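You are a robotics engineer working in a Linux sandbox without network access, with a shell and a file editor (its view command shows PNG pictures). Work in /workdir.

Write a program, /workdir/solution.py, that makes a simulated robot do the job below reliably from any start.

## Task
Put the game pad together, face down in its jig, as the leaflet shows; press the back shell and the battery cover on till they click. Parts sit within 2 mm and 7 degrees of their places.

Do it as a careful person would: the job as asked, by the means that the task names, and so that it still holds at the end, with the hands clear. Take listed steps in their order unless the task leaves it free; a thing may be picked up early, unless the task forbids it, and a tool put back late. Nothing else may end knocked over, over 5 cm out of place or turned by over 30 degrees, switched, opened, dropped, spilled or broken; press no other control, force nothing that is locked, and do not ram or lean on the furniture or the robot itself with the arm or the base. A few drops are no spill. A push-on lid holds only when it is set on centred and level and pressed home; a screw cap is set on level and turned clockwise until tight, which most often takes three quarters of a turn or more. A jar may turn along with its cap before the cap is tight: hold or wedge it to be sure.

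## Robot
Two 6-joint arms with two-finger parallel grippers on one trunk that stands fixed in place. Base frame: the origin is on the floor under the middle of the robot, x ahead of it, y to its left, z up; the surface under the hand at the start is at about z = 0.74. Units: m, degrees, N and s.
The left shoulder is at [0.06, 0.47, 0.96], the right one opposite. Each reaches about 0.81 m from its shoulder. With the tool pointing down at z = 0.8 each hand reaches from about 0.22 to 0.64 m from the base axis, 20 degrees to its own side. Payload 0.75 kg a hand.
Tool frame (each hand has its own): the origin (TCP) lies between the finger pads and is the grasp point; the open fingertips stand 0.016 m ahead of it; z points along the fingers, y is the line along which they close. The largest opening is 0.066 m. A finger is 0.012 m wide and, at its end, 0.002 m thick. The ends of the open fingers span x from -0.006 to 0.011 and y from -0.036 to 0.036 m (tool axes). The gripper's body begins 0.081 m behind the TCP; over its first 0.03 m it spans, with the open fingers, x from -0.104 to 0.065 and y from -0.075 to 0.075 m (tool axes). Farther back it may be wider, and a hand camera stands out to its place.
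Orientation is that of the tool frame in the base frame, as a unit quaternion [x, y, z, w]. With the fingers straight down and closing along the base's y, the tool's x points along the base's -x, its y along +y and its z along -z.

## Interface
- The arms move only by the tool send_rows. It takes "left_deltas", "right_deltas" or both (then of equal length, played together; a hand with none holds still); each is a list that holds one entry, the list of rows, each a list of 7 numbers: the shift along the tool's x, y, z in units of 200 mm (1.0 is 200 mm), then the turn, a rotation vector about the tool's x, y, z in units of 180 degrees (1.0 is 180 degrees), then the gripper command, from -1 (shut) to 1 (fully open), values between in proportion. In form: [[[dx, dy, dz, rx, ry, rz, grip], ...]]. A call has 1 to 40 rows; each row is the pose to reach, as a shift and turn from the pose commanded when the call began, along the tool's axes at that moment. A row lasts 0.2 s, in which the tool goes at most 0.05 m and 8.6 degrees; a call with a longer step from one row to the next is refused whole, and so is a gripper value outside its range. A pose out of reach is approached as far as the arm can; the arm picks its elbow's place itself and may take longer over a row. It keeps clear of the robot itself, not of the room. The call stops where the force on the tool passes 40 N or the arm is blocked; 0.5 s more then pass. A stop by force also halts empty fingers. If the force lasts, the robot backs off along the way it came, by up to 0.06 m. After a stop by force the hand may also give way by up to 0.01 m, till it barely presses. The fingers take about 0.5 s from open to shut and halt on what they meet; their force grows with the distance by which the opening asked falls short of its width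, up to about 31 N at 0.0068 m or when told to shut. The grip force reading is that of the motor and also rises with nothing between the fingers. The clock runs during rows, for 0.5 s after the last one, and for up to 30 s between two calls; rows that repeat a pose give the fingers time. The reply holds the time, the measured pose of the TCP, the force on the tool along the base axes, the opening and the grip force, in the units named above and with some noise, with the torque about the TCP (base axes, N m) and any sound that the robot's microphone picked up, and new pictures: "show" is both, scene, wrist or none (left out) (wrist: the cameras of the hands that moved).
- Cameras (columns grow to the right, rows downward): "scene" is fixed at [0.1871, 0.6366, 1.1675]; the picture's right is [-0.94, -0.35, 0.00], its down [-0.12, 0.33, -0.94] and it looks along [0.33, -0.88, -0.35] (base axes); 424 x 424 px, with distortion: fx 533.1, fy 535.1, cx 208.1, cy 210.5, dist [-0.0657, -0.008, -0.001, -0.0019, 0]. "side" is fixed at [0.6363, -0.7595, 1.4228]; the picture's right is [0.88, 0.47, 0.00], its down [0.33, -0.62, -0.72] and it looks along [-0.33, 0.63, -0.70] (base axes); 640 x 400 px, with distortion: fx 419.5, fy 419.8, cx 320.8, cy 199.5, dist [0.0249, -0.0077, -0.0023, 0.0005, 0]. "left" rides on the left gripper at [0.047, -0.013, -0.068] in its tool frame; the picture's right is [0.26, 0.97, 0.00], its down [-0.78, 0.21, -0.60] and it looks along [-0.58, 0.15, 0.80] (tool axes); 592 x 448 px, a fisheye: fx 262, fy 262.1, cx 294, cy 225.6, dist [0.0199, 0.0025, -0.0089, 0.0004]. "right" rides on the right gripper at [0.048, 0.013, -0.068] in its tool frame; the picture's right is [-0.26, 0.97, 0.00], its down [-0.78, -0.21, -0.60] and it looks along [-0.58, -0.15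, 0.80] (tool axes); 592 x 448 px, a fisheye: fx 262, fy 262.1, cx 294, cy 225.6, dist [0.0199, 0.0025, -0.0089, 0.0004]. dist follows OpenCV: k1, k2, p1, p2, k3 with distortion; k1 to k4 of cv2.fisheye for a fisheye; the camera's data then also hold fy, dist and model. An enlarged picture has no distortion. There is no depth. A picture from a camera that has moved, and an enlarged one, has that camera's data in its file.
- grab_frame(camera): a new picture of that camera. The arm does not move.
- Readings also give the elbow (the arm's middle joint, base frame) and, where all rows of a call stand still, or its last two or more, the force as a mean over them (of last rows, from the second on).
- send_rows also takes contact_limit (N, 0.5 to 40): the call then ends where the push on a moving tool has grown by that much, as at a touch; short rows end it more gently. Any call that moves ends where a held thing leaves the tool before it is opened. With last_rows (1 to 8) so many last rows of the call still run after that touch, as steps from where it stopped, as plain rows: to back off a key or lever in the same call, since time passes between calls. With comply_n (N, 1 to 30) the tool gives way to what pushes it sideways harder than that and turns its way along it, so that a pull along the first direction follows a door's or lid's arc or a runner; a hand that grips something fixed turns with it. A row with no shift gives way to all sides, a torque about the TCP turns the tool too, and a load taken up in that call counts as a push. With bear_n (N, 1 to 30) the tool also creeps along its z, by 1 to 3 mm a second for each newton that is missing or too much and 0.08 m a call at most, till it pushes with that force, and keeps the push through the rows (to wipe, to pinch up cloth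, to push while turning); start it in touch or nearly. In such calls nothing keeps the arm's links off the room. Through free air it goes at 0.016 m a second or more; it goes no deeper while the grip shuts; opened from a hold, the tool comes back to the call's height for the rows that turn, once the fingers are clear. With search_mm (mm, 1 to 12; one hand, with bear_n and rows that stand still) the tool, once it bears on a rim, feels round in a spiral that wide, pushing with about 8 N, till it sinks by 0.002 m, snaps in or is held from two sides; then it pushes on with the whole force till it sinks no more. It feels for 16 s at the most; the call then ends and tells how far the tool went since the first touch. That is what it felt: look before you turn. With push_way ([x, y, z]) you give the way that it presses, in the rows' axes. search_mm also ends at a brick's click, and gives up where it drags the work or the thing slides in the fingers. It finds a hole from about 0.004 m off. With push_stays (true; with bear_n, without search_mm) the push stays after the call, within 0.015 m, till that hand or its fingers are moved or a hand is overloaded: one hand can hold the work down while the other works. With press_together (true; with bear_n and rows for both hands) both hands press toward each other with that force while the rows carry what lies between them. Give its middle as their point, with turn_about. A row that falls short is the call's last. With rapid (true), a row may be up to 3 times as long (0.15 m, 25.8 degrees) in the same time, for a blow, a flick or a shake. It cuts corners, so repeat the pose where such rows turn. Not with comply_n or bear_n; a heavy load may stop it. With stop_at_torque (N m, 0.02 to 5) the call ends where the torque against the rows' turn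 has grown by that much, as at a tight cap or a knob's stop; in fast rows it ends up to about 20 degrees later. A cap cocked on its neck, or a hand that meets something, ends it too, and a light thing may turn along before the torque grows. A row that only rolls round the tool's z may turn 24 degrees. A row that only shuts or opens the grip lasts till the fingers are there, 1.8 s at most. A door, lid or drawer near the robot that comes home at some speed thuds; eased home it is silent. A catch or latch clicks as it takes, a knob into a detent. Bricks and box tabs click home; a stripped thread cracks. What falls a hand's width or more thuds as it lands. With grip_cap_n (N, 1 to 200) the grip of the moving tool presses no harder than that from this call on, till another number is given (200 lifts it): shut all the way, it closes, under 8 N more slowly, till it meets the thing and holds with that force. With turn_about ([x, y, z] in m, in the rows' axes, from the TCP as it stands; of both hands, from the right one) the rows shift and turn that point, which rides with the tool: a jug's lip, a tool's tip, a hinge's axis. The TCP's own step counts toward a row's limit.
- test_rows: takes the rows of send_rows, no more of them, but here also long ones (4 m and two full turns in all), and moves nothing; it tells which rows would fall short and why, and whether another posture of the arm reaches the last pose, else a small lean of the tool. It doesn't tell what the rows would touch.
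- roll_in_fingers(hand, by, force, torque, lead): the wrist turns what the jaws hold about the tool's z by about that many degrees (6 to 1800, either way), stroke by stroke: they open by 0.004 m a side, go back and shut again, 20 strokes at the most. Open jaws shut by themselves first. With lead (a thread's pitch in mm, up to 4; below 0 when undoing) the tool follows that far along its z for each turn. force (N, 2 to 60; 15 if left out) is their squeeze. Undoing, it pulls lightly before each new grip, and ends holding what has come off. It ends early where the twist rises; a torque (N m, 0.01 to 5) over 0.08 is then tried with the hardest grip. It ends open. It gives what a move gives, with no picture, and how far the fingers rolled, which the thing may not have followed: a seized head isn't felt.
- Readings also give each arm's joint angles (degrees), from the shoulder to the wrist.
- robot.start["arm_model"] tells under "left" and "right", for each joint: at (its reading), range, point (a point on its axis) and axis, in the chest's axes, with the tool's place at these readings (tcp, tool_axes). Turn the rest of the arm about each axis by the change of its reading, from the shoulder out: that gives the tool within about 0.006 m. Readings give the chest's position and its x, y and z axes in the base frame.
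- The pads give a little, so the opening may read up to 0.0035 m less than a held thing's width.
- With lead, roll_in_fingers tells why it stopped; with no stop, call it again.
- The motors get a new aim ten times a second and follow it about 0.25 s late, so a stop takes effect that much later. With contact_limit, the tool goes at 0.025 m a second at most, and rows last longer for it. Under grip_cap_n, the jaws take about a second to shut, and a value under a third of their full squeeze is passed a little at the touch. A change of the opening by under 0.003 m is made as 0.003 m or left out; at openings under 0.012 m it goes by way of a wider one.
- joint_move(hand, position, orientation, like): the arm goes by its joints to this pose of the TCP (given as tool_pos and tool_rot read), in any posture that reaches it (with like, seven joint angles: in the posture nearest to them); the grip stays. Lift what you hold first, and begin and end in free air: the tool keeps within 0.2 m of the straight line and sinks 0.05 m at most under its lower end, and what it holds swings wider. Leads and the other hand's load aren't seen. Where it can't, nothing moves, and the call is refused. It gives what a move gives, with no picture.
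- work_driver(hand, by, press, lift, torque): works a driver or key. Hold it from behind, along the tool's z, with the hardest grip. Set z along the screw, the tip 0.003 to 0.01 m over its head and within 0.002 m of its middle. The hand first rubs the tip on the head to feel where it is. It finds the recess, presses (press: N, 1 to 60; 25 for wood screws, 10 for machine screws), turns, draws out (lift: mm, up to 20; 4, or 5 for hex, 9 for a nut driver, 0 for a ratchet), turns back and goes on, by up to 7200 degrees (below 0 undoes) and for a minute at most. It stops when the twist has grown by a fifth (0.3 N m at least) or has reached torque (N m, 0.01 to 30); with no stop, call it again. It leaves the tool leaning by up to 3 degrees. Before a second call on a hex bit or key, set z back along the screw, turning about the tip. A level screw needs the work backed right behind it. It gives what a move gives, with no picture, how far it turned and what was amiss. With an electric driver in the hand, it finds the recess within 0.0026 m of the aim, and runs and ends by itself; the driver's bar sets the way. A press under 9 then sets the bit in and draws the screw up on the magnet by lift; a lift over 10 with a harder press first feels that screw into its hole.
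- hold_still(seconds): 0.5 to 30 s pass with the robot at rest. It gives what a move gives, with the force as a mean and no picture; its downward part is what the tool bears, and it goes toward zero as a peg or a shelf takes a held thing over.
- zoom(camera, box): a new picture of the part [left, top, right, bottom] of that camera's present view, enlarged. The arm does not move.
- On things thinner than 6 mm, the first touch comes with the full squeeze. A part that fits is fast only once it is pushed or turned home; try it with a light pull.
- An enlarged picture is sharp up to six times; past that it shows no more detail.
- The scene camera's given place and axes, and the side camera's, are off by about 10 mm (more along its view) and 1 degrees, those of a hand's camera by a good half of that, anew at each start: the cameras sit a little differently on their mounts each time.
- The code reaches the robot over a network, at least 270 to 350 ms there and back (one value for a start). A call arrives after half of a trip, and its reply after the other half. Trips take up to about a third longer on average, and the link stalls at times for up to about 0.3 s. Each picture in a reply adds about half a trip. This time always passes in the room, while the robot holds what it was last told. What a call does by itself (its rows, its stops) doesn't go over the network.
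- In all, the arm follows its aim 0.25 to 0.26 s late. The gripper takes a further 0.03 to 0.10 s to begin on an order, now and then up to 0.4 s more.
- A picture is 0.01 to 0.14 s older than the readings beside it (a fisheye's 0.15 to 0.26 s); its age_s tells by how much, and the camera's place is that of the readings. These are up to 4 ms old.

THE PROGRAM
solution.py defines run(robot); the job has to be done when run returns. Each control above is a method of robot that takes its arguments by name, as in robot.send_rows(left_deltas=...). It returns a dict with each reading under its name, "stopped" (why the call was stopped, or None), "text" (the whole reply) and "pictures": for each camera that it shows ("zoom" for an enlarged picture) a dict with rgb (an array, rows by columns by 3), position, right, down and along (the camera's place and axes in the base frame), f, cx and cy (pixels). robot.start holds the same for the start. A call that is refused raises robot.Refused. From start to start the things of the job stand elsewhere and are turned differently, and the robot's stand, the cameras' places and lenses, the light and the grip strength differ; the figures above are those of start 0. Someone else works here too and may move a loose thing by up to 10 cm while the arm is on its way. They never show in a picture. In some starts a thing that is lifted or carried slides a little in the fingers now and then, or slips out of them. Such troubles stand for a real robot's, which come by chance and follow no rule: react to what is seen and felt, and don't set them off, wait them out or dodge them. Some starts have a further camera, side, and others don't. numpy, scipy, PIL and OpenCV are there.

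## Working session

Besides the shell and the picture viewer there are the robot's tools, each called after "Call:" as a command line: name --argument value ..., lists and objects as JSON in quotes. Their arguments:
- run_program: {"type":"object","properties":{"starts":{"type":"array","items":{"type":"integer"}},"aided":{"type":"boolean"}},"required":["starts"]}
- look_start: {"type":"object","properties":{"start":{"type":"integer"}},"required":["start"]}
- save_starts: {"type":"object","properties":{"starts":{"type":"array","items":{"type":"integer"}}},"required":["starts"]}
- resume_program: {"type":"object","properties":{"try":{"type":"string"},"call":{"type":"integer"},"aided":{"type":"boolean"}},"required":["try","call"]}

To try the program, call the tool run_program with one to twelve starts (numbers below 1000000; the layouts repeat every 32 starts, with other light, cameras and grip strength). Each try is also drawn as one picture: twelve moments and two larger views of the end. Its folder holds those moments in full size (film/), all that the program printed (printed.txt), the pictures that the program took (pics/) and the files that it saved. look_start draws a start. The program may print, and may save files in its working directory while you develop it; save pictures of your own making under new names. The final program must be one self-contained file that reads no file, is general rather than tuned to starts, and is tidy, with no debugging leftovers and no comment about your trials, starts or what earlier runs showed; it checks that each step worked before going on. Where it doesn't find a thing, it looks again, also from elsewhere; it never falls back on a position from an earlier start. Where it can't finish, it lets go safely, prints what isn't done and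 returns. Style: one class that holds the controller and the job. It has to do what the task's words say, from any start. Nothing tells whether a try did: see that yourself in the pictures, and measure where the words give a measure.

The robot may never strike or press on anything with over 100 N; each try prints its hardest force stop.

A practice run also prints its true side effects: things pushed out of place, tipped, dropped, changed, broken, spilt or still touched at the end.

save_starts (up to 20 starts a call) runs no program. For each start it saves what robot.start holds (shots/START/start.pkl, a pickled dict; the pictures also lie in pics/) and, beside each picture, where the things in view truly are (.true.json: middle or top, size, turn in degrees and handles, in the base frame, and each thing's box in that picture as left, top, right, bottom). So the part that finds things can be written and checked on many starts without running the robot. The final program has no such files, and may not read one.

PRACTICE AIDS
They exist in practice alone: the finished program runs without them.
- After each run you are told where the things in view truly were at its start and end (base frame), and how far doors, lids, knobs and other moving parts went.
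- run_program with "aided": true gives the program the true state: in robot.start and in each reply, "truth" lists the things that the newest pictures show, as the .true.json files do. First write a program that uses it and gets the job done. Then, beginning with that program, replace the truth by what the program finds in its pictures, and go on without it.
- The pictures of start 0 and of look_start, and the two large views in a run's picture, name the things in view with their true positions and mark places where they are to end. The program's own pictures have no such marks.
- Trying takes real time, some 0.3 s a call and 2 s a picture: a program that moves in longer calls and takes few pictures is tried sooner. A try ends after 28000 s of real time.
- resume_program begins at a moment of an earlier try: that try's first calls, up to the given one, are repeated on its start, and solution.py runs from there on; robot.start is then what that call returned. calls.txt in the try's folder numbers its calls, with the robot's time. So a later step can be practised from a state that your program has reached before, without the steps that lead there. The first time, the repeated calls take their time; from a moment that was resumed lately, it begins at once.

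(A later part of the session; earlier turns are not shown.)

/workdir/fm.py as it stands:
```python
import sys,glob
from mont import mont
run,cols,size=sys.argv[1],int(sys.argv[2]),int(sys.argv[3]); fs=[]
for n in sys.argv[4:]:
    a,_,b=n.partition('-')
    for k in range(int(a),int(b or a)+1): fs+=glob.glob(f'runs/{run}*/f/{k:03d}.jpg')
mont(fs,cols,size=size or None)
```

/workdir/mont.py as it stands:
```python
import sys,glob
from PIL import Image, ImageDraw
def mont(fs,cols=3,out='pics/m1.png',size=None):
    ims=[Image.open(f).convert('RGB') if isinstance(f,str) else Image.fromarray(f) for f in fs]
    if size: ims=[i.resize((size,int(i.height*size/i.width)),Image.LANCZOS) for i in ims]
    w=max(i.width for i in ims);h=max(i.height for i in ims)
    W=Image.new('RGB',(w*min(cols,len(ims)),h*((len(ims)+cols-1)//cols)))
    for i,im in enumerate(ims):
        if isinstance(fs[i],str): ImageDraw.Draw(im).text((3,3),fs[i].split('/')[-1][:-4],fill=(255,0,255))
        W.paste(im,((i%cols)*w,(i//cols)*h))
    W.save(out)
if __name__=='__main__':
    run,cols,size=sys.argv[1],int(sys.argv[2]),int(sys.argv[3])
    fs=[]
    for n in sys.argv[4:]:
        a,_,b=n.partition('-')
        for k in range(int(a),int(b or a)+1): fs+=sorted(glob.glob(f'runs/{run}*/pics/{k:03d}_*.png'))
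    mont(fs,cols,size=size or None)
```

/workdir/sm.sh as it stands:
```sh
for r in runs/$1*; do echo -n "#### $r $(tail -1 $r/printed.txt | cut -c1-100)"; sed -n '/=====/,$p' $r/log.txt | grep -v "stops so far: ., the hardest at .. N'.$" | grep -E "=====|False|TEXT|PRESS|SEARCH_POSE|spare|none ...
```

Call:
run_program --starts '[2,3,4,5,7,15,0,8,14,33,38,44]'

```text
start 2: the program ran to its end; ended at 997 s after 409 calls; force stops 0; side effects: none; picture: runs/027_start2/film.png
truly, at the start (base frame, m): orange pad button middle [0.359, -0.017, 0.746], turned 171.0 degrees; cream pad button middle [0.395, 0.028, 0.746], turned -18.0 degrees; cream pad button middle [0.289, -0.125, 0.746], turned -164.0 degrees; orange pad button middle [0.397, -0.112, 0.746], turned 178.0 degrees; direction key middle [0.342, -0.08, 0.746], turned 138.0 degrees; start key strip middle [0.602, 0.076, 0.745], turned -114.0 degrees; contact rubber middle [0.468, 0.214, 0.756], turned -84.0 degrees; contact rubber middle [0.477, 0.139, 0.756], turned -84.0 degrees; pad circuit board middle [0.533, 0.183, 0.758], turned -84.0 degrees; battery pack middle [0.363, 0.122, 0.744], turned 73.0 degrees; back shell middle [0.402, -0.248, 0.749], turned 169.0 degrees; battery cover middle [0.587, -0.325, 0.746], turned -16.0 degrees; front shell middle [0.475, -0.05, 0.759], turned -90.0 degrees; alcohol bottle middle [0.375, -0.432, 0.783], turned -80.0 degrees; swab tube middle [0.455, -0.431, 0.783], turned -85.0 degrees; ribbed rest middle [0.503, 0.18, 0.747], turned -84.0 degrees
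truly, at the end (base frame, m): orange pad button middle [0.463, -0.092, 0.753], turned -175.0 degrees; cream pad button middle [0.487, -0.092, 0.753], turned 15.0 degrees; cream pad button middle [0.475, -0.104, 0.753], turned -119.0 degrees; orange pad button middle [0.475, -0.08, 0.753], turned 149.0 degrees; direction key middle [0.475, -0.008, 0.753], turned 90.0 degrees; start key strip middle [0.469, -0.05, 0.753], turned 90.0 degrees; contact rubber middle [0.475, -0.092, 0.761], turned -90.0 degrees; contact rubber middle [0.475, -0.008, 0.761], turned 180.0 degrees; pad circuit board middle [0.474, -0.05, 0.766], turned -90.0 degrees; battery pack middle [0.475, -0.05, 0.778], turned 90.0 degrees; back shell middle [0.475, -0.05, 0.768], turned -90.0 degrees; battery cover middle [0.475, -0.05, 0.779], turned 90.0 degrees; polish bottle middle [0.3, -0.432, 0.776], turned -95.0 degrees; alcohol bottle middle [0.375, -0.432, 0.783], turned -80.0 degrees; yellow lead middle [0.372, 0.431, 0.743]; swab tube middle [0.455, -0.431, 0.783], turned -85.0 degrees
done 988.1

start 3: the program ran to its end; ended at 1105 s after 464 calls; force stops 0; side effects: none; picture: runs/027_start3/film.png
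truly, at the start (base frame, m): orange pad button middle [0.588, 0.037, 0.746], turned 149.0 degrees; cream pad button middle [0.671, -0.364, 0.746], turned -62.0 degrees; cream pad button middle [0.351, -0.114, 0.746], turned -8.0 degrees; orange pad button middle [0.422, -0.236, 0.746], turned -84.0 degrees; direction key middle [0.403, 0.134, 0.746], turned 104.0 degrees; start key strip middle [0.602, -0.138, 0.745], turned -158.0 degrees; contact rubber middle [0.501, 0.185, 0.756], turned -78.0 degrees; contact rubber middle [0.518, 0.111, 0.756], turned -78.0 degrees; pad circuit board middle [0.569, 0.161, 0.758], turned -78.0 degrees; battery pack middle [0.403, -0.3, 0.744], turned 35.0 degrees; back shell middle [0.537, -0.281, 0.749], turned 4.0 degrees; battery cover middle [0.412, 0.056, 0.746], turned 126.0 degrees; front shell middle [0.525, -0.1, 0.759], turned -90.0 degrees; alcohol bottle middle [0.425, -0.482, 0.783], turned -80.0 degrees; polish bottle middle [0.35, -0.482, 0.776], turned -95.0 degrees; swab tube middle [0.505, -0.481, 0.783], turned -85.0 degrees
truly, at the end (base frame, m): orange pad button middle [0.513, -0.142, 0.753], turned -148.0 degrees; cream pad button middle [0.525, -0.154, 0.753], turned -7.0 degrees; cream pad button middle [0.537, -0.142, 0.753], turned -13.0 degrees; orange pad button middle [0.525, -0.13, 0.753], turned -98.0 degrees; direction key middle [0.525, -0.058, 0.753], turned 90.0 degrees; start key strip middle [0.519, -0.1, 0.753], turned -90.0 degrees; contact rubber middle [0.525, -0.058, 0.761], turned 0.0 degrees; contact rubber middle [0.525, -0.142, 0.761], turned -90.0 degrees; pad circuit board middle [0.525, -0.1, 0.766], turned -90.0 degrees; battery pack middle [0.525, -0.1, 0.778],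 turned 90.0 degrees; back shell middle [0.525, -0.1, 0.768], turned 90.0 degrees; battery cover middle [0.412, 0.056, 0.746], turned 126.0 degrees; ribbed rest middle [0.54, 0.155, 0.747], turned -78.0 degrees; front shell middle [0.525, -0.1, 0.759], turned -90.0 degrees; yellow lead middle [0.422, 0.381, 0.743]; yellow plug middle [0.54, 0.413, 0.746], turned -90.0 degrees
FAILED the cover does not go into its place 1104.7

start 4: the program ran to its end; ended at 1005 s after 403 calls; force stops 0; side effects: none; picture: runs/027_start4/film.png
truly, at the start (base frame, m): orange pad button middle [0.331, -0.084, 0.746], turned 38.0 degrees; cream pad button middle [0.341, -0.278, 0.746], turned 30.0 degrees; cream pad button middle [0.305, -0.001, 0.746], turned 51.0 degrees; orange pad button middle [0.374, -0.169, 0.746], turned 15.0 degrees; direction key middle [0.358, 0.132, 0.746], turned 106.0 degrees; start key strip middle [0.323, -0.034, 0.745], turned -171.0 degrees; contact rubber middle [0.463, 0.213, 0.756], turned -89.0 degrees; contact rubber middle [0.464, 0.137, 0.756], turned -89.0 degrees; pad circuit board middle [0.525, 0.176, 0.758], turned -89.0 degrees; battery pack middle [0.383, 0.006, 0.744], turned -136.0 degrees; back shell middle [0.471, -0.25, 0.749], turned 97.0 degrees; battery cover middle [0.568, -0.013, 0.746], turned 47.0 degrees; ribbed rest middle [0.495, 0.175, 0.747], turned -89.0 degrees; front shell middle [0.475, -0.05, 0.759], turned -90.0 degrees; alcohol bottle middle [0.375, -0.432, 0.783], turned -80.0 degrees; polish bottle middle [0.3, -0.432, 0.776], turned -95.0 degrees
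truly, at the end (base frame, m): orange pad button middle [0.475, -0.08, 0.753], turned -5.0 degrees; cream pad button middle [0.487, -0.092, 0.753], turned 147.0 degrees; cream pad button middle [0.475, -0.104, 0.753], turned 66.0 degrees; orange pad button middle [0.463, -0.092, 0.753], turned 54.0 degrees; direction key middle [0.475, -0.008, 0.753], turned 0.0 degrees; start key strip middle [0.469, -0.05, 0.753], turned 90.0 degrees; contact rubber middle [0.475, -0.092, 0.761], turned -90.0 degrees; contact rubber middle [0.475, -0.008, 0.761], turned 180.0 degrees; pad circuit board middle [0.475, -0.05, 0.766], turned -90.0 degrees; battery pack middle [0.385, -0.067, 0.744], turned -84.0 degrees; back shell middle [0.475, -0.05, 0.768], turned 90.0 degrees; battery cover middle [0.391, -0.043, 0.752], turned 74.0 degrees; front shell middle [0.475, -0.05, 0.759], turned -90.0 degrees; ribbed rest middle [0.495, 0.175, 0.747], turned -89.0 degrees; yellow lead middle [0.372, 0.431, 0.743]; yellow plug middle [0.484, 0.397, 0.746], turned -90.0 degrees
FAILED no cover is to be found 1004.7

start 5: the program ran to its end; ended at 785 s after 339 calls; force stops 0; side effects: none; picture: runs/027_start5/film.png
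truly, at the start (base frame, m): orange pad button middle [0.436, 0.048, 0.746], turned -137.0 degrees; cream pad button middle [0.292, -0.162, 0.746], turned -65.0 degrees; cream pad button middle [0.424, -0.38, 0.746], turned 78.0 degrees; orange pad button middle [0.533, -0.123, 0.746], turned -171.0 degrees; direction key middle [0.359, -0.156, 0.746], turned -31.0 degrees; start key strip middle [0.596, -0.129, 0.745], turned -70.0 degrees; contact rubber middle [0.509, 0.171, 0.756], turned -91.0 degrees; contact rubber middle [0.508, 0.095, 0.756], turned -91.0 degrees; pad circuit board middle [0.569, 0.133, 0.758], turned -91.0 degrees; battery pack middle [0.352, -0.002, 0.744], turned 8.0 degrees; back shell middle [0.574, -0.334, 0.749], turned 106.0 degrees; battery cover middle [0.476, -0.279, 0.746], turned -4.0 degrees; front shell middle [0.475, -0.1, 0.759], turned -90.0 degrees; ribbed rest middle [0.539, 0.133, 0.747], turned -91.0 degrees; yellow lead middle [0.372, 0.381, 0.743]; swab tube middle [0.455, -0.481, 0.783], turned -85.0 degrees
truly, at the end (base frame, m): orange pad button middle [0.475, -0.13, 0.753], turned 164.0 degrees; cream pad button middle [0.487, -0.142, 0.753], turned -20.0 degrees; cream pad button middle [0.475, -0.154, 0.753], turned -177.0 degrees; orange pad button middle [0.463, -0.142, 0.753], turned -127.0 degrees; direction key middle [0.475, -0.058, 0.753], turned -1.0 degrees; start key strip middle [0.469, -0.1, 0.753], turned -90.0 degrees; contact rubber middle [0.475, -0.058, 0.761], turned -180.0 degrees; contact rubber middle [0.475, -0.142, 0.761], turned -90.0 degrees; pad circuit board middle [0.476, -0.1, 0.766], turned -90.0 degrees; battery pack middle [0.475, -0.1, 0.778], turned -90.0 degrees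; back shell middle [0.475, -0.1, 0.768], turned -90.0 degrees; battery cover middle [0.475, -0.1, 0.779], turned 90.0 degrees; yellow lead middle [0.372, 0.381, 0.743]; polish bottle middle [0.3, -0.482, 0.776], turned -95.0 degrees; alcohol bottle middle [0.375, -0.482, 0.783], turned -80.0 degrees; yellow plug middle [0.484, 0.347, 0.746], turned -90.0 degrees
done 776.1

start 7: the program ran to its end; ended at 854 s after 359 calls; force stops 0; side effects: none; picture: runs/027_start7/film.png
truly, at the start (base frame, m): orange pad button middle [0.505, 0.112, 0.746], turned 178.0 degrees; cream pad button middle [0.333, -0.236, 0.746], turned 41.0 degrees; cream pad button middle [0.391, -0.04, 0.746], turned -168.0 degrees; orange pad button middle [0.603, -0.141, 0.746], turned -92.0 degrees; direction key middle [0.398, 0.035, 0.746], turned -11.0 degrees; start key strip middle [0.334, -0.078, 0.745], turned 116.0 degrees; contact rubber middle [0.371, 0.192, 0.756], turned -92.0 degrees; contact rubber middle [0.368, 0.116, 0.756], turned -92.0 degrees; pad circuit board middle [0.43, 0.152, 0.758], turned -92.0 degrees; battery pack middle [0.57, -0.021, 0.744], turned 65.0 degrees; back shell middle [0.403, -0.306, 0.749], turned -13.0 degrees; battery cover middle [0.527, -0.188, 0.746], turned 88.0 degrees; ribbed rest middle [0.4, 0.153, 0.747], turned -92.0 degrees; front shell middle [0.475, -0.05, 0.759], turned -90.0 degrees; polish bottle middle [0.3, -0.432, 0.776], turned -95.0 degrees; alcohol bottle middle [0.375, -0.432, 0.783], turned -80.0 degrees
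truly, at the end (base frame, m): orange pad button middle [0.475, -0.08, 0.753], turned 120.0 degrees; cream pad button middle [0.487, -0.092, 0.753], turned 112.0 degrees; cream pad button middle [0.475, -0.104, 0.753], turned -140.0 degrees; orange pad button middle [0.463, -0.092, 0.753], turned -46.0 degrees; direction key middle [0.475, -0.008, 0.753], turned 0.0 degrees; start key strip middle [0.469, -0.05, 0.753], turned 90.0 degrees; contact rubber middle [0.475, -0.092, 0.761], turned -90.0 degrees; contact rubber middle [0.475, -0.008, 0.761], turned 180.0 degrees; pad circuit board middle [0.474, -0.05, 0.766], turned -90.0 degrees; battery pack middle [0.475, -0.05, 0.778], turned 90.0 degrees; back shell middle [0.475, -0.05, 0.768], turned 90.0 degrees; battery cover middle [0.527, -0.188, 0.746], turned 88.0 degrees; front shell middle [0.475, -0.05, 0.759], turned -90.0 degrees; yellow lead middle [0.372, 0.431, 0.743]; contact spray can middle [0.535, -0.43, 0.792], turned -105.0 degrees; leaflet middle [0.734, -0.05, 0.873], turned -90.0 degrees
FAILED the cover does not go into its place 853.7

start 15: the program ran to its end; ended at 905 s after 386 calls; force stops 0; side effects: none; picture: runs/027_start15/film.png
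truly, at the start (base frame, m): orange pad button middle [0.561, -0.173, 0.746], turned 59.0 degrees; cream pad button middle [0.405, -0.086, 0.746], turned -166.0 degrees; cream pad button middle [0.573, -0.092, 0.746], turned -138.0 degrees; orange pad button middle [0.546, -0.241, 0.746], turned 14.0 degrees; direction key middle [0.376, -0.274, 0.746], turned 27.0 degrees; start key strip middle [0.451, -0.421, 0.745], turned -110.0 degrees; contact rubber middle [0.491, 0.111, 0.756], turned -81.0 degrees; contact rubber middle [0.503, 0.036, 0.756], turned -81.0 degrees; pad circuit board middle [0.557, 0.083, 0.758], turned -81.0 degrees; battery pack middle [0.354, -0.126, 0.744], turned 31.0 degrees; back shell middle [0.564, -0.366, 0.749], turned -83.0 degrees; battery cover middle [0.452, -0.284, 0.746], turned -85.0 degrees; ribbed rest middle [0.528, 0.079, 0.747], turned -81.0 degrees; front shell middle [0.475, -0.15, 0.759], turned -90.0 degrees; yellow plug middle [0.484, 0.297, 0.746], turned -90.0 degrees; yellow lead middle [0.372, 0.331, 0.743]
truly, at the end (base frame, m): orange pad button middle [0.463, -0.192, 0.753], turned 103.0 degrees; cream pad button middle [0.487, -0.192, 0.753], turned 105.0 degrees; cream pad button middle [0.475, -0.204, 0.753], turned -89.0 degrees; orange pad button middle [0.475, -0.18, 0.753], turned -1.0 degrees; direction key middle [0.475, -0.108, 0.753], turned 90.0 degrees; start key strip middle [0.469, -0.15, 0.753], turned -90.0 degrees; contact rubber middle [0.474, -0.108, 0.761], turned 0.0 degrees; contact rubber middle [0.475, -0.191, 0.761], turned -90.0 degrees; pad circuit board middle [0.475, -0.15, 0.766], turned -90.0 degrees; battery pack middle [0.475, -0.149, 0.778], turned 90.0 degrees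; back shell middle [0.475, -0.15, 0.768], turned -90.0 degrees; battery cover middle [0.475, -0.15, 0.779], turned -90.0 degrees; yellow lead middle [0.372, 0.331, 0.743]; polish bottle middle [0.3, -0.532, 0.776], turned -95.0 degrees; alcohol bottle middle [0.375, -0.532, 0.783], turned -80.0 degrees; swab tube middle [0.455, -0.531, 0.783], turned -85.0 degrees
done 896.5

start 0: the program ran to its end; ended at 810 s after 359 calls; force stops 0; side effects: none; picture: runs/027_start0/film.png
truly, at the start (base frame, m): orange pad button middle [0.443, -0.268, 0.746], turned 130.0 degrees; cream pad button middle [0.396, -0.19, 0.746], turned 77.0 degrees; cream pad button middle [0.342, -0.079, 0.746], turned -178.0 degrees; orange pad button middle [0.392, -0.101, 0.746], turned 5.0 degrees; direction key middle [0.445, -0.337, 0.746], turned -120.0 degrees; start key strip middle [0.298, 0.009, 0.745], turned 23.0 degrees; contact rubber middle [0.492, 0.122, 0.756], turned -117.0 degrees; contact rubber middle [0.457, 0.054, 0.756], turned -117.0 degrees; pad circuit board middle [0.529, 0.06, 0.758], turned -117.0 degrees; battery pack middle [0.362, -0.416, 0.744], turned 24.0 degrees; back shell middle [0.558, -0.349, 0.749], turned 78.0 degrees; battery cover middle [0.345, -0.277, 0.746], turned -60.0 degrees; front shell middle [0.475, -0.15, 0.759], turned -90.0 degrees; ribbed rest middle [0.502, 0.074, 0.747], turned -117.0 degrees; alcohol bottle middle [0.375, -0.532, 0.783], turned -80.0 degrees; polish bottle middle [0.3, -0.532, 0.776], turned -95.0 degrees
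truly, at the end (base frame, m): orange pad button middle [0.463, -0.192, 0.753], turned 176.0 degrees; cream pad button middle [0.475, -0.204, 0.753], turned 33.0 degrees; cream pad button middle [0.487, -0.192, 0.753], turned 94.0 degrees; orange pad button middle [0.475, -0.18, 0.753], turned -26.0 degrees; direction key middle [0.475, -0.108, 0.753], turned -90.0 degrees; start key strip middle [0.469, -0.15, 0.753], turned -89.0 degrees; contact rubber middle [0.475, -0.192, 0.761], turned -90.0 degrees; contact rubber middle [0.475, -0.108, 0.761], turned -180.0 degrees; pad circuit board middle [0.475, -0.15, 0.766], turned -90.0 degrees; battery pack middle [0.475, -0.15, 0.778], turned 90.0 degrees; back shell middle [0.475, -0.15, 0.768], turned 90.0 degrees; battery cover middle [0.475, -0.15, 0.779], turned -90.0 degrees; yellow lead middle [0.372, 0.331, 0.743]; yellow plug middle [0.484, 0.297, 0.746], turned -90.0 degrees; polish bottle middle [0.3, -0.532, 0.776], turned -95.0 degrees; alcohol bottle middle [0.375, -0.532, 0.783], turned -80.0 degrees
done 801.9

start 8: the program ran to its end; ended at 872 s after 365 calls; force stops 0; side effects: none; picture: runs/027_start8/film.png
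truly, at the start (base frame, m): orange pad button middle [0.519, -0.125, 0.746], turned 160.0 degrees; cream pad button middle [0.551, -0.171, 0.746], turned -175.0 degrees; cream pad button middle [0.433, 0.012, 0.746], turned -153.0 degrees; orange pad button middle [0.482, 0.151, 0.746], turned 76.0 degrees; direction key middle [0.444, -0.065, 0.746], turned -105.0 degrees; start key strip middle [0.349, 0.017, 0.745], turned 78.0 degrees; contact rubber middle [0.552, 0.254, 0.756], turned -93.0 degrees; contact rubber middle [0.549, 0.178, 0.756], turned -93.0 degrees; pad circuit board middle [0.611, 0.213, 0.758], turned -93.0 degrees; battery pack middle [0.363, 0.153, 0.744], turned -157.0 degrees; back shell middle [0.616, -0.143, 0.749], turned 91.0 degrees; battery cover middle [0.39, -0.158, 0.746], turned 175.0 degrees; front shell middle [0.525, 0.0, 0.759], turned -90.0 degrees; ribbed rest middle [0.581, 0.214, 0.747], turned -93.0 degrees; yellow lead middle [0.422, 0.481, 0.743]; yellow plug middle [0.534, 0.447, 0.746], turned -90.0 degrees
truly, at the end (base frame, m): orange pad button middle [0.513, -0.042, 0.753], turned 178.0 degrees; cream pad button middle [0.525, -0.054, 0.753], turned -163.0 degrees; cream pad button middle [0.537, -0.042, 0.753], turned -160.0 degrees; orange pad button middle [0.525, -0.03, 0.753], turned 13.0 degrees; direction key middle [0.525, 0.042, 0.753], turned -90.0 degrees; start key strip middle [0.519, 0.0, 0.753], turned 90.0 degrees; contact rubber middle [0.525, 0.042, 0.761], turned 180.0 degrees; contact rubber middle [0.525, -0.042, 0.761], turned -90.0 degrees; pad circuit board middle [0.525, 0.0, 0.766], turned -90.0 degrees; battery pack middle [0.525, 0.0, 0.778], turned 90.0 degrees; back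 shell middle [0.525, 0.0, 0.768], turned 90.0 degrees; battery cover middle [0.39, -0.158, 0.746], turned 175.0 degrees; front shell middle [0.525, 0.0, 0.759], turned -90.0 degrees; polish bottle middle [0.35, -0.382, 0.776], turned -95.0 degrees; alcohol bottle middle [0.425, -0.382, 0.783], turned -80.0 degrees; ribbed rest middle [0.581, 0.214, 0.747], turned -93.0 degrees
FAILED a pose is out of reach 871.2

start 14: the program ran to its end; ended at 1034 s after 431 calls; force stops 0; side effects: none; picture: runs/027_start14/film.png
truly, at the start (base frame, m): orange pad button middle [0.398, -0.016, 0.746], turned -64.0 degrees; cream pad button middle [0.372, -0.096, 0.746], turned 138.0 degrees; cream pad button middle [0.386, 0.016, 0.746], turned 94.0 degrees; orange pad button middle [0.297, -0.124, 0.746], turned -133.0 degrees; direction key middle [0.505, 0.386, 0.746], turned 116.0 degrees; start key strip middle [0.299, 0.083, 0.745], turned -178.0 degrees; contact rubber middle [0.489, 0.296, 0.756], turned -90.0 degrees; contact rubber middle [0.489, 0.22, 0.756], turned -90.0 degrees; pad circuit board middle [0.55, 0.258, 0.758], turned -90.0 degrees; battery pack middle [0.391, 0.204, 0.744], turned 69.0 degrees; back shell middle [0.529, -0.127, 0.749], turned 29.0 degrees; battery cover middle [0.392, -0.169, 0.746], turned -88.0 degrees; ribbed rest middle [0.52, 0.258, 0.747], turned -90.0 degrees; yellow plug middle [0.484, 0.497, 0.746], turned -90.0 degrees; front shell middle [0.475, 0.05, 0.759], turned -90.0 degrees; yellow lead middle [0.372, 0.531, 0.743]
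truly, at the end (base frame, m): orange pad button middle [0.463, 0.008, 0.753], turned -17.0 degrees; cream pad button middle [0.487, 0.008, 0.753], turned 151.0 degrees; cream pad button middle [0.475, -0.004, 0.753], turned 87.0 degrees; orange pad button middle [0.475, 0.02, 0.753], turned -118.0 degrees; direction key middle [0.475, 0.092, 0.753], turned 1.0 degrees; start key strip middle [0.469, 0.05, 0.753], turned -90.0 degrees; contact rubber middle [0.475, 0.092, 0.761], turned -180.0 degrees; contact rubber middle [0.475, 0.008, 0.761], turned -90.0 degrees; pad circuit board middle [0.475, 0.05, 0.766], turned -90.0 degrees; battery pack middle [0.475, 0.05, 0.778], turned -90.0 degrees; back shell middle [0.475, 0.05, 0.768], turned 90.0 degrees; battery cover middle [0.387, -0.038, 0.746], turned -45.0 degrees; front shell middle [0.475, 0.05, 0.759], turned -90.0 degrees; polish bottle middle [0.3, -0.332, 0.776], turned -95.0 degrees; alcohol bottle middle [0.375, -0.332, 0.783], turned -80.0 degrees; swab tube middle [0.455, -0.331, 0.783], turned -85.0 degrees
FAILED the cover does not go into its place 1033.0

start 33: the program ran to its end; ended at 1100 s after 459 calls; force stops 0; side effects: none; picture: runs/027_start33/film.png
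truly, at the start (base frame, m): orange pad button middle [0.426, -0.303, 0.746], turned 79.0 degrees; cream pad button middle [0.382, -0.089, 0.746], turned 119.0 degrees; cream pad button middle [0.407, -0.209, 0.746], turned -23.0 degrees; orange pad button middle [0.683, -0.296, 0.746], turned 16.0 degrees; direction key middle [0.467, 0.002, 0.746], turned -24.0 degrees; start key strip middle [0.579, -0.268, 0.745], turned -152.0 degrees; contact rubber middle [0.532, 0.175, 0.756], turned -83.0 degrees; contact rubber middle [0.541, 0.099, 0.756], turned -83.0 degrees; pad circuit board middle [0.597, 0.144, 0.758], turned -83.0 degrees; battery pack middle [0.487, -0.076, 0.744], turned 93.0 degrees; back shell middle [0.485, -0.207, 0.749], turned 90.0 degrees; battery cover middle [0.587, -0.357, 0.746], turned -32.0 degrees; polish bottle middle [0.4, -0.482, 0.776], turned -95.0 degrees; alcohol bottle middle [0.475, -0.482, 0.783], turned -80.0 degrees; swab tube middle [0.555, -0.481, 0.783], turned -85.0 degrees; front shell middle [0.575, -0.1, 0.759], turned -90.0 degrees
truly, at the end (base frame, m): cream pad button middle [0.587, -0.142, 0.753], turned 16.0 degrees; cream pad button middle [0.575, -0.154, 0.753], turned 50.0 degrees; orange pad button middle [0.563, -0.142, 0.753], turned 70.0 degrees; direction key middle [0.575, -0.058, 0.753], turned 0.0 degrees; start key strip middle [0.569, -0.1, 0.753], turned -90.0 degrees; contact rubber middle [0.575, -0.058, 0.761], turned 180.0 degrees; contact rubber middle [0.575, -0.142, 0.761], turned -90.0 degrees; pad circuit board middle [0.575, -0.1, 0.766], turned -90.0 degrees; battery pack middle [0.575, -0.1, 0.778], turned 89.0 degrees; back shell middle [0.575, -0.1, 0.768], turned 90.0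 degrees; battery cover middle [0.587, -0.357, 0.746], turned -32.0 degrees; polish bottle middle [0.4, -0.482, 0.776], turned -95.0 degrees; yellow lead middle [0.472, 0.381, 0.743]; alcohol bottle middle [0.475, -0.482, 0.783], turned -80.0 degrees; ribbed rest middle [0.566, 0.141, 0.747], turned -83.0 degrees; yellow plug middle [0.584, 0.347, 0.746], turned -90.0 degrees
FAILED no cover is to be found 1099.1

start 38: the program ran to its end; ended at 979 s after 399 calls; force stops 0; side effects: none; picture: runs/027_start38/film.png
truly, at the start (base frame, m): orange pad button middle [0.355, -0.115, 0.746], turned 148.0 degrees; cream pad button middle [0.376, 0.181, 0.746], turned -37.0 degrees; cream pad button middle [0.292, -0.064, 0.746], turned -71.0 degrees; orange pad button middle [0.291, -0.105, 0.746], turned -25.0 degrees; direction key middle [0.342, 0.044, 0.746], turned 159.0 degrees; start key strip middle [0.444, 0.148, 0.745], turned 91.0 degrees; contact rubber middle [0.516, 0.256, 0.756], turned -88.0 degrees; contact rubber middle [0.52, 0.18, 0.756], turned -88.0 degrees; pad circuit board middle [0.579, 0.22, 0.758], turned -88.0 degrees; battery pack middle [0.573, 0.055, 0.744], turned -10.0 degrees; back shell middle [0.492, -0.276, 0.749], turned 152.0 degrees; battery cover middle [0.403, 0.244, 0.746], turned 131.0 degrees; front shell middle [0.475, 0.0, 0.759], turned -90.0 degrees; alcohol bottle middle [0.375, -0.382, 0.783], turned -80.0 degrees; polish bottle middle [0.3, -0.382, 0.776], turned -95.0 degrees; swab tube middle [0.455, -0.381, 0.783], turned -85.0 degrees
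truly, at the end (base frame, m): orange pad button middle [0.463, -0.042, 0.753], turned -152.0 degrees; cream pad button middle [0.475, -0.054, 0.753], turned 11.0 degrees; cream pad button middle [0.487, -0.042, 0.753], turned -107.0 degrees; orange pad button middle [0.475, -0.03, 0.753], turned -8.0 degrees; direction key middle [0.475, 0.042, 0.753], turned 90.0 degrees; start key strip middle [0.469, 0.0, 0.753], turned 90.0 degrees; contact rubber middle [0.475, 0.042, 0.761], turned 180.0 degrees; contact rubber middle [0.475, -0.042, 0.761], turned -90.0 degrees; pad circuit board middle [0.475, 0.0, 0.766], turned -90.0 degrees; battery pack middle [0.475, 0.0, 0.778], turned -90.0 degrees; back shell middle [0.475, 0.0, 0.768], turned -90.0 degrees; battery cover middle [0.475, 0.0, 0.779], turned 90.0 degrees; polish bottle middle [0.3, -0.382, 0.776], turned -95.0 degrees; alcohol bottle middle [0.375, -0.382, 0.783], turned -80.0 degrees; swab tube middle [0.455, -0.381, 0.783], turned -85.0 degrees; yellow lead middle [0.372, 0.481, 0.743]
done 969.5

start 44: the program ran to its end; ended at 938 s after 395 calls; force stops 0; side effects: none; picture: runs/027_start44/film.png
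truly, at the start (base frame, m): orange pad button middle [0.405, -0.068, 0.746], turned 121.0 degrees; cream pad button middle [0.37, -0.052, 0.746], turned -11.0 degrees; cream pad button middle [0.33, -0.337, 0.746], turned -109.0 degrees; orange pad button middle [0.594, -0.033, 0.746], turned -127.0 degrees; direction key middle [0.332, -0.124, 0.746], turned 66.0 degrees; start key strip middle [0.556, -0.095, 0.745], turned -60.0 degrees; contact rubber middle [0.394, 0.187, 0.756], turned -122.0 degrees; contact rubber middle [0.354, 0.122, 0.756], turned -122.0 degrees; pad circuit board middle [0.426, 0.122, 0.758], turned -122.0 degrees; battery pack middle [0.372, -0.272, 0.744], turned -11.0 degrees; back shell middle [0.53, -0.337, 0.749], turned -54.0 degrees; battery cover middle [0.3, -0.254, 0.746], turned 63.0 degrees; ribbed rest middle [0.4, 0.138, 0.747], turned -122.0 degrees; front shell middle [0.475, -0.1, 0.759], turned -90.0 degrees; alcohol bottle middle [0.375, -0.482, 0.783], turned -80.0 degrees; swab tube middle [0.455, -0.481, 0.783], turned -85.0 degrees
truly, at the end (base frame, m): orange pad button middle [0.475, -0.13, 0.753], turned 95.0 degrees; cream pad button middle [0.475, -0.154, 0.753], turned 20.0 degrees; cream pad button middle [0.487, -0.142, 0.753], turned -100.0 degrees; orange pad button middle [0.463, -0.142, 0.753], turned -83.0 degrees; direction key middle [0.475, -0.058, 0.753], turned 90.0 degrees; start key strip middle [0.469, -0.1, 0.753], turned -91.0 degrees; contact rubber middle [0.475, -0.058, 0.761], turned -180.0 degrees; contact rubber middle [0.475, -0.142, 0.761], turned -90.0 degrees; pad circuit board middle [0.475, -0.1, 0.766], turned -90.0 degrees; battery pack middle [0.475, -0.1, 0.778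], turned -90.0 degrees; back shell middle [0.475, -0.1, 0.768], turned 90.0 degrees; battery cover middle [0.475, -0.1, 0.779], turned 90.0 degrees; yellow lead middle [0.372, 0.381, 0.743]; polish bottle middle [0.3, -0.482, 0.776], turned -95.0 degrees; alcohol bottle middle [0.375, -0.482, 0.783], turned -80.0 degrees; swab tube middle [0.455, -0.481, 0.783], turned -85.0 degrees
done 929.5
```

```bash
cd /workdir && sh sm.sh 027 | cut -c1-700; sed -n '/===== 11/,$p' runs/027_start3/log.txt | grep -v "  mv" | cut -c1-170 | head -40
```

```text
#### runs/027_start0 done 801.9 |dire < 147.3 SEARCH_POSE False [445.9 -337.3 740.3 y130.6 t0.3] 0.32 -98> < 147.3 EXAMINE False [445.7 -336.6 740.3 y-45.0 t0.0]>ps. |star p. |oran p. |oran ps. |crea ps.pt. |crea < 413.5 SEARCH_POSE True [396.5 -189.5 740.7 y-138.2 t0.3] 0.96 118>p. |rubb p. |rubb Rpp. |boar Rp. |back p.*P. |batt pss. |cove < 736.3 SEARCH_POSE True [346.2 -276.3 740.9 y-59.9 t1.0] 0.91 327>ps.*P. |end 
#### runs/027_start14 FAILED the cover does not go into its place 1033.0 |dire < 147.9 SEARCH_POSE False [510.3 386.2 741.1 y-22.8 t0.3] 0.48 -10> < 147.9 EXAMINE False [510.1 386.0 740.8 y45.0 t0.0]>p. |star ps. |oran p. |oran p. |crea < 371.4 SEARCH_POSE True [377.4 -96.3 740.8 y-133.9 t0.8] 0.93 117>p.pt. |crea < 432.3 SEARCH_POSE True [391.0 16.1 740.9 y93.7 t0.2] 0.87 100>ps. |rubb ps. |rubb p. |boar p. |back p.*P. |batt pssssssss. |cove R < 954.8 SEARCH_POSE True [391.5 -38.6 740.6 y-44.8 t1.1] 0.95 359> < 962.6 PICK_UP False> < 965.9 SEARCH_POSE True [391.2 -38.5 740.5 y135.1 t0.6] 0.95 357> < 973.6 PICK_UP False> < 980.1 PICK_UP False> < 986.7 PICK_UP False> < 993.4 PICK_UP False> <1
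#### runs/027_start15 done 896.5 |dire p. |star < 201.4 SEARCH_POSE True [446.0 -425.2 742.4 y-111.3 t2.2] 0.92 182>pss. |oran p. |oran p. |crea < 345.4 SEARCH_POSE True [406.6 -90.4 740.7 y-47.8 t0.3] 0.86 91>p. |crea ps. |rubb Rpp. |rubb Rpp. |boar Rpps. |back p.*P. |batt pss. |cove < 835.5 SEARCH_POSE True [450.2 -289.0 742.4 y94.6 t0.7] 0.89 311>ps.*P. |end 
#### runs/027_start2 done 988.1 |dire ps. |star Rp. |oran < 300.1 SEARCH_POSE True [397.4 -107.2 740.1 y1.8 t0.6] 0.97 121>p. |oran ps. |crea < 393.4 SEARCH_POSE True [394.7 33.3 739.9 y-134.1 t0.6] 0.89 103>ps.pt. |crea < 467.4 SEARCH_POSE True [288.9 -120.9 740.0 y89.6 t0.5] 0.89 102>ps. |rubb p. |rubb Rpp. |boar p. |back p.*P. |batt < 768.6 SEARCH_POSE True [362.8 128.4 738.5 y-105.9 t1.3] 0.97 166>pss. |cove < 842.5 SEARCH_POSE True [589.5 -317.1 740.9 y-15.0 t0.5] 0.88 305> < 848.3 PICK_UP False> < 851.4 SEARCH_POSE False [589.7 -317.7 740.9 y-15.1 t2.6] 0.83 265> < 851.4 EXAMINE False [589.5 -317.1 740.9 y-15.0 t0.5]> < 863.4 SEARCH_POSE True [589.5 -316.8 741.0 y165.0 t0.3] 0.86 290> 
#### runs/027_start3 FAILED the cover does not go into its place 1104.7 |dire Rps. |star < 261.2 PICK_UP False>ps. |oran ps. |oran R < 394.7 HELD False 11.8 chg [0. 0. 0. 0. 0. 0.] [-94.2 -134.3 7.9 y89.8>p. |crea < 453.4 SEARCH_POSE True [350.1 -110.3 741.7 y137.4 t0.5] 0.92 110>p.pt.pt. |crea p. |rubb Rpp. |rubb Rpp. |boar Rpps. |back p.*P. |batt psssss. |cove <1005.5 SEARCH_POSE True [409.7 60.3 741.4 y-53.6 t0.4] 0.91 331> <1011.2 PICK_UP False> <1017.9 PICK_UP False> <1021.2 SEARCH_POSE True [409.7 60.2 741.3 y-53.6 t0.4] 0.93 341> <1027.3 PICK_UP False> <1030.6 SEARCH_POSE True [409.2 60.3 741.0 y-53.7 t0.4] 0.92 337> <1036.6 PICK_UP False> <1039.8 SEARCH_POSE True [409.7 60.3 741.3 y-
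#### runs/027_start33 FAILED no cover is to be found 1099.1 |dire ps. |star pss. |oran ps. |oran ps. |crea < 391.8 SEARCH_POSE True [377.8 -89.5 739.5 y-90.8 t0.5] 0.95 121>p. |crea < 452.8 SEARCH_POSE True [402.1 -209.2 739.7 y1.4 t0.4] 0.88 101>ps. |rubb Rpps. |rubb Rppss. |boar Rpp. |back p.P.*P. |batt p. |cove < 926.7 SEARCH_POSE False [580.6 -359.2 740.3 y147.5 t0.2] 0.81 249> < 926.7 EXAMINE False [580.2 -358.0 739.7 y-32.6 t0.0]> < 941.3 SEARCH_POSE False [580.7 -359.5 740.2 y147.4 t0.3] 0.82 253> < 941.3 EXAMINE False [581.0 -359.1 739.7 y-32.7 t0.0]> < 960.5 PLAN none cover [702.0 -164.1 779.7 y-7.4 t0.0]> < 967.5 SEARCH_POSE False [708.9 -164.6 799.4 y88.5 t91.5] 0.46 -29> < 967.5 
#### runs/027_start38 done 969.5 |dire pss. |star ps. |oran p. |oran p. |crea < 405.0 SEARCH_POSE True [290.8 -68.3 740.1 y-137.9 t0.6] 0.93 115>ps. |crea < 472.9 SEARCH_POSE True [377.4 174.7 740.2 y-49.2 t0.1] 0.91 110>p. |rubb p. |rubb p. |boar ps. |back p.*P. |batt pssssss. |cove < 879.8 SEARCH_POSE True [404.1 237.4 740.3 y131.4 t3.0] 0.85 277>ps.*P.pt. |end 
#### runs/027_start4 FAILED no cover is to be found 1004.7 |dire p. |star ps. |oran p. |oran ps. |crea < 383.9 SEARCH_POSE True [345.5 -273.4 738.4 y92.4 t0.6] 0.87 95>pss. |crea < 464.6 SEARCH_POSE True [304.7 3.1 739.3 y133.9 t0.5] 0.93 109>ps. |rubb p. |rubb Rpp. |boar p. |back < 696.9 SEARCH_POSE False [474.8 -243.0 738.5 y-79.1 t0.2] 0.18 -471> < 696.9 EXAMINE False [475.1 -243.1 738.6 y-82.2 t0.0]>p.*P. |batt p. |cove R < 807.0 SEARCH_POSE False [567.9 -4.6 738.3 y-132.3 t1.1] 0.84 267> < 807.0 EXAMINE False [572.2 -12.4 738.6 y27.0 t0.0]> < 820.2 SEARCH_POSE True [568.4 -4.7 737.8 y48.1 t0.4] 0.87 293> < 866.0 SEARCH_POSE False [391.7 -36.2 740.4 y74.1 t4.3] 0.65 117> < 866.0 EXAMINE 
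#### runs/027_start44 done 929.5 |dire p. |star pss. |oran < 271.6 SEARCH_POSE False [408.0 -73.6 745.2 y-13.1 t80.2] 0.22 -70> < 271.6 EXAMINE False [407.7 -67.6 740.2 y-45.0 t0.0]>p. |oran p. |crea < 363.6 SEARCH_POSE True [330.0 -337.2 740.7 y-176.5 t0.4] 0.89 101>p.pt.pt. |crea < 434.2 SEARCH_POSE True [372.2 -52.3 739.7 y-50.4 t0.4] 0.95 114>ps. |rubb Rpps. |rubb ps. |boar Rp. |back p.*P. |batt psssss. |cove ps.*P. |end 
#### runs/027_start5 done 776.1 |dire p. |star p. |oran ps. |oran ps. |crea < 318.3 SEARCH_POSE True [293.9 -160.6 740.7 y-43.5 t0.4] 0.88 97>p. |crea < 358.2 SEARCH_POSE True [429.3 -376.3 740.1 y-135.9 t0.2] 0.92 107>p. |rubb ps. |rubb Rpp. |boar p. |back ps.*P. |batt ps. |cove p.*P. |end 
#### runs/027_start7 FAILED the cover does not go into its place 853.7 |dire p. |star p. |oran p. |oran p. |crea < 331.2 SEARCH_POSE True [332.3 -237.9 739.2 y-46.6 t2.5] 0.85 88>p.pt.pt. |crea < 397.0 SEARCH_POSE True [393.2 -42.2 740.6 y135.4 t0.6] 0.94 114>p. |rubb p. |rubb Rpps. |boar Rp. |back p.*P. |batt < 693.8 SEARCH_POSE True [572.5 -27.2 741.0 y-115.9 t0.3] 1.0 175>p. |cove < 732.6 SEARCH_POSE True [527.1 -193.8 740.7 y-92.6 t0.4] 0.88 303> < 739.8 PICK_UP False> < 743.0 SEARCH_POSE True [527.3 -194.0 740.6 y-92.6 t0.5] 0.9 319> < 750.3 PICK_UP False> < 753.5 SEARCH_POSE True [527.7 -193.8 740.8 y-92.5 t0.6] 0.91 325> < 760.7 PICK_UP False> < 763.8 SEARCH_POSE True [527.0 -193.5 74
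#### runs/027_start8 FAILED a pose is out of reach 871.2 |dire p. |star psss. |oran p. |oran p. |crea < 375.5 SEARCH_POSE True [432.8 11.7 742.2 y-44.6 t0.4] 0.92 112>p. |crea p. |rubb p. |rubb Rpp. |boar Rp. |back p.P.*P. |batt pssss. |cove 
1000.4 ===== 11 cover call 416
1000.4 PLAN cover [409.3 59.8 741.6 y-53.5 t0.0] right c3.5 w50 l5 tilt30 off [0. 3.] 
1005.5 fit216 v124 cover m0.91 t1.00 d [-0.11  0.61 -0.2 ] [ 0.35 -0.02 -0.1 ]
1005.5 fit217 v124 cover m0.91 t1.00 d [-0.11  0.64 -0.24] [ 0.42 -0.04 -0.12]
1005.5 fit218 v124 cover m0.40 t0.45 d [ 0.44 -0.25  0.35] [-0.3   0.17 -0.23]
1005.5 fit219 v124 cover m0.91 t1.00 d [ 0.1  -0.66 -0.25] [-0.42  0.05 -0.12]
1005.5 fit220 v124 cover m0.41 t0.45 d [-0.3  -0.05  0.01] [ 0.45 -0.91 -0.39]
1005.5 fit221 v124 cover m0.61 t0.68 d [  0.43   0.28 -10.64] [0.71 0.   0.13]
1005.5 fit222 v124 cover m0.35 t0.45 d [-0.6   0.04 -1.2 ] [-0.45  3.35 -0.14]
1005.5 fit223 v124 cover m0.65 t0.68 d [ 0.22  1.34 10.42] [-0.36 -0.2  -0.42]
1005.5 fit224 v124 cover m0.31 t0.45 d [ 0.36 -0.19  1.29] [0.27 3.29 0.17]
1005.5 fit225 v124 cover m0.69 t1.00 d [-0.1  -0.18  1.09] [ 1.77 -0.15 -0.09]
1005.5 fit226 v124 cover m0.40 t0.44 d [-0.33 -0.06 -0.11] [-0.36  0.63  0.27]
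1005.5 fit227 v124 cover m0.69 t1.00 d [0.1  0.19 1.11] [-1.78  0.18 -0.1 ]
1005.5 fit228 v124 cover m0.39 t0.44 d [ 0.09 -0.13  0.22] [-0.23 -0.85 -0.08]
1005.5 SEARCH_POSE True [409.7 60.3 741.4 y-53.6 t0.4] 0.91 331
1005.5 EXAMINE True [409.7 60.2 741.4 y-53.6 t0.4]
1005.5 PLAN cover [409.7 60.2 741.4 y-53.6 t0.4] right c3.5 w50 l5 tilt30 off [0. 3.] 
1011.2 fit229 v125 cover m0.81 t1.00 d [-0.14  0.31  0.23] [-0.08 -0.03  0.04]
1011.2 PICK_UP False
1011.2 PLAN cover [409.7 60.2 741.4 y-53.6 t0.4] right c3.5 w50 l5 tilt30 off [0. 3.] 
1014.5 fit230 v126 cover m0.95 t1.00 d [0.34 0.17 0.14] [ 0.08 -0.09  0.01]
1014.5 EXAMINE True [410.0 60.1 741.6 y-53.6 t0.4]
1014.5 PLAN cover [410.0 60.1 741.6 y-53.6 t0.4] right c3.4 w50 l5 tilt30 off [0. 3.] 
1017.9 fit231 v127 cover m0.81 t1.00 d [-0.04 -0.26 -0.08] [-0.25 -0.    0.01]
1017.9 PICK_UP False
1017.9 PLAN cover [410.0 60.1 741.6 y-53.6 t0.4] right c3.4 w50 l5 tilt30 off [0. 3.] 
1021.2 fit232 v128 cover m0.94 t1.00 d [-0.31 -0.17 -0.22] [-0.02  0.03 -0.04]
1021.2 fit233 v128 cover m0.93 t1.00 d [-0.29 -0.12 -0.05] [ 0.41 -0.05 -0.02]
1021.2 fit234 v128 cover m0.43 t0.45 d [ 0.01  0.09 -0.39] [0.49 0.35 0.31]
1021.2 fit235 v128 cover m0.92 t1.00 d [ 0.29  0.11 -0.06] [-0.4   0.05 -0.02]
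1021.2 fit236 v128 cover m0.45 t0.46 d [ 0.46 -0.32  0.03] [-1.2  -0.82  0.84]
1021.2 fit237 v128 cover m0.63 t0.68 d [  0.2    0.69 -11.23] [ 1.32 -0.07  0.07]
1021.2 fit238 v128 cover m0.43 t0.45 d [-0.38 -0.06 -1.01] [-0.89  3.15 -0.11]
1021.2 fit239 v128 cover m0.71 t0.69 d [ 0.1   1.94 10.77] [-0.72 -0.37 -0.53]
1021.2 fit240 v128 cover m0.40 t0.45 d [-0.2   0.05  1.11] [0.93 3.05 0.14]
1021.2 fit241 v128 cover m0.71 t1.00 d [-0.29  0.6   0.87] [ 1.68 -0.17 -0.16]
1021.2 fit242 v128 cover m0.45 t0.44 d [-1.08 -0.06 -0.35] [ 0.45  1.4  -0.32]
1021.2 fit243 v128 cover m0.71 t1.00 d [ 0.3  -0.61  0.85] [-1.68  0.18 -0.18]
1021.2 fit244 v128 cover m0.46 t0.43 d [ 1.08  0.09 -0.33] [-0.2  -1.36 -0.2 ]
```

```bash
cd /workdir && python fm.py 027_start3/ 3 520 216 229 230; cp pics/m1.png pics/a.png; grep -n "fit.*cover" runs/027_start33/log.txt | head -3; grep "fit.*cover" runs/027_start7/log.txt | sed -n '1p;14p'
```

```text
670: 926.7 fit233 v113 cover m0.79 t1.00 d [ 0.95 -0.77  0.61] [-0.1  -0.07  0.09]
671: 926.7 fit234 v113 cover m0.81 t1.00 d [ 0.98 -0.79  0.58] [-0.21 -0.1   0.09]
672: 926.7 fit235 v113 cover m0.34 t0.38 d [-0.04  0.33  0.15] [ 0.09  0.26 -0.22]
 732.6 fit175 v100 cover m0.87 t1.00 d [ 0.34 -0.66  0.34] [-0.3   0.03 -0.07]
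 739.8 fit188 v101 cover m0.77 t1.00 d [ 0.05 -0.06 -0.04] [-0.19  0.02  0.16]Traceback (most recent call last):
  File "/workdir/fm.py", line 7, in <module>
    mont(fs,cols,size=size or None)
    ~~~~^^^^^^^^^^^^^^^^^^^^^^^^^^^
  File "/workdir/mont.py", line 6, in mont
    w=max(i.width for i in ims);h=max(i.height for i in ims)
ValueError: max() iterable argument is empty
```

```bash
cd /workdir && python - <<'E'
from mont import mont
mont(['runs/027_start3/f/216.jpg','runs/027_start3/f/229.jpg','runs/027_start33/f/233.jpg','runs/027_start7/f/175.jpg','runs/027_start7/f/188.jpg','runs/027_start3/f/230.jpg'],3,size=600)
E
```

```text
(no output)
```

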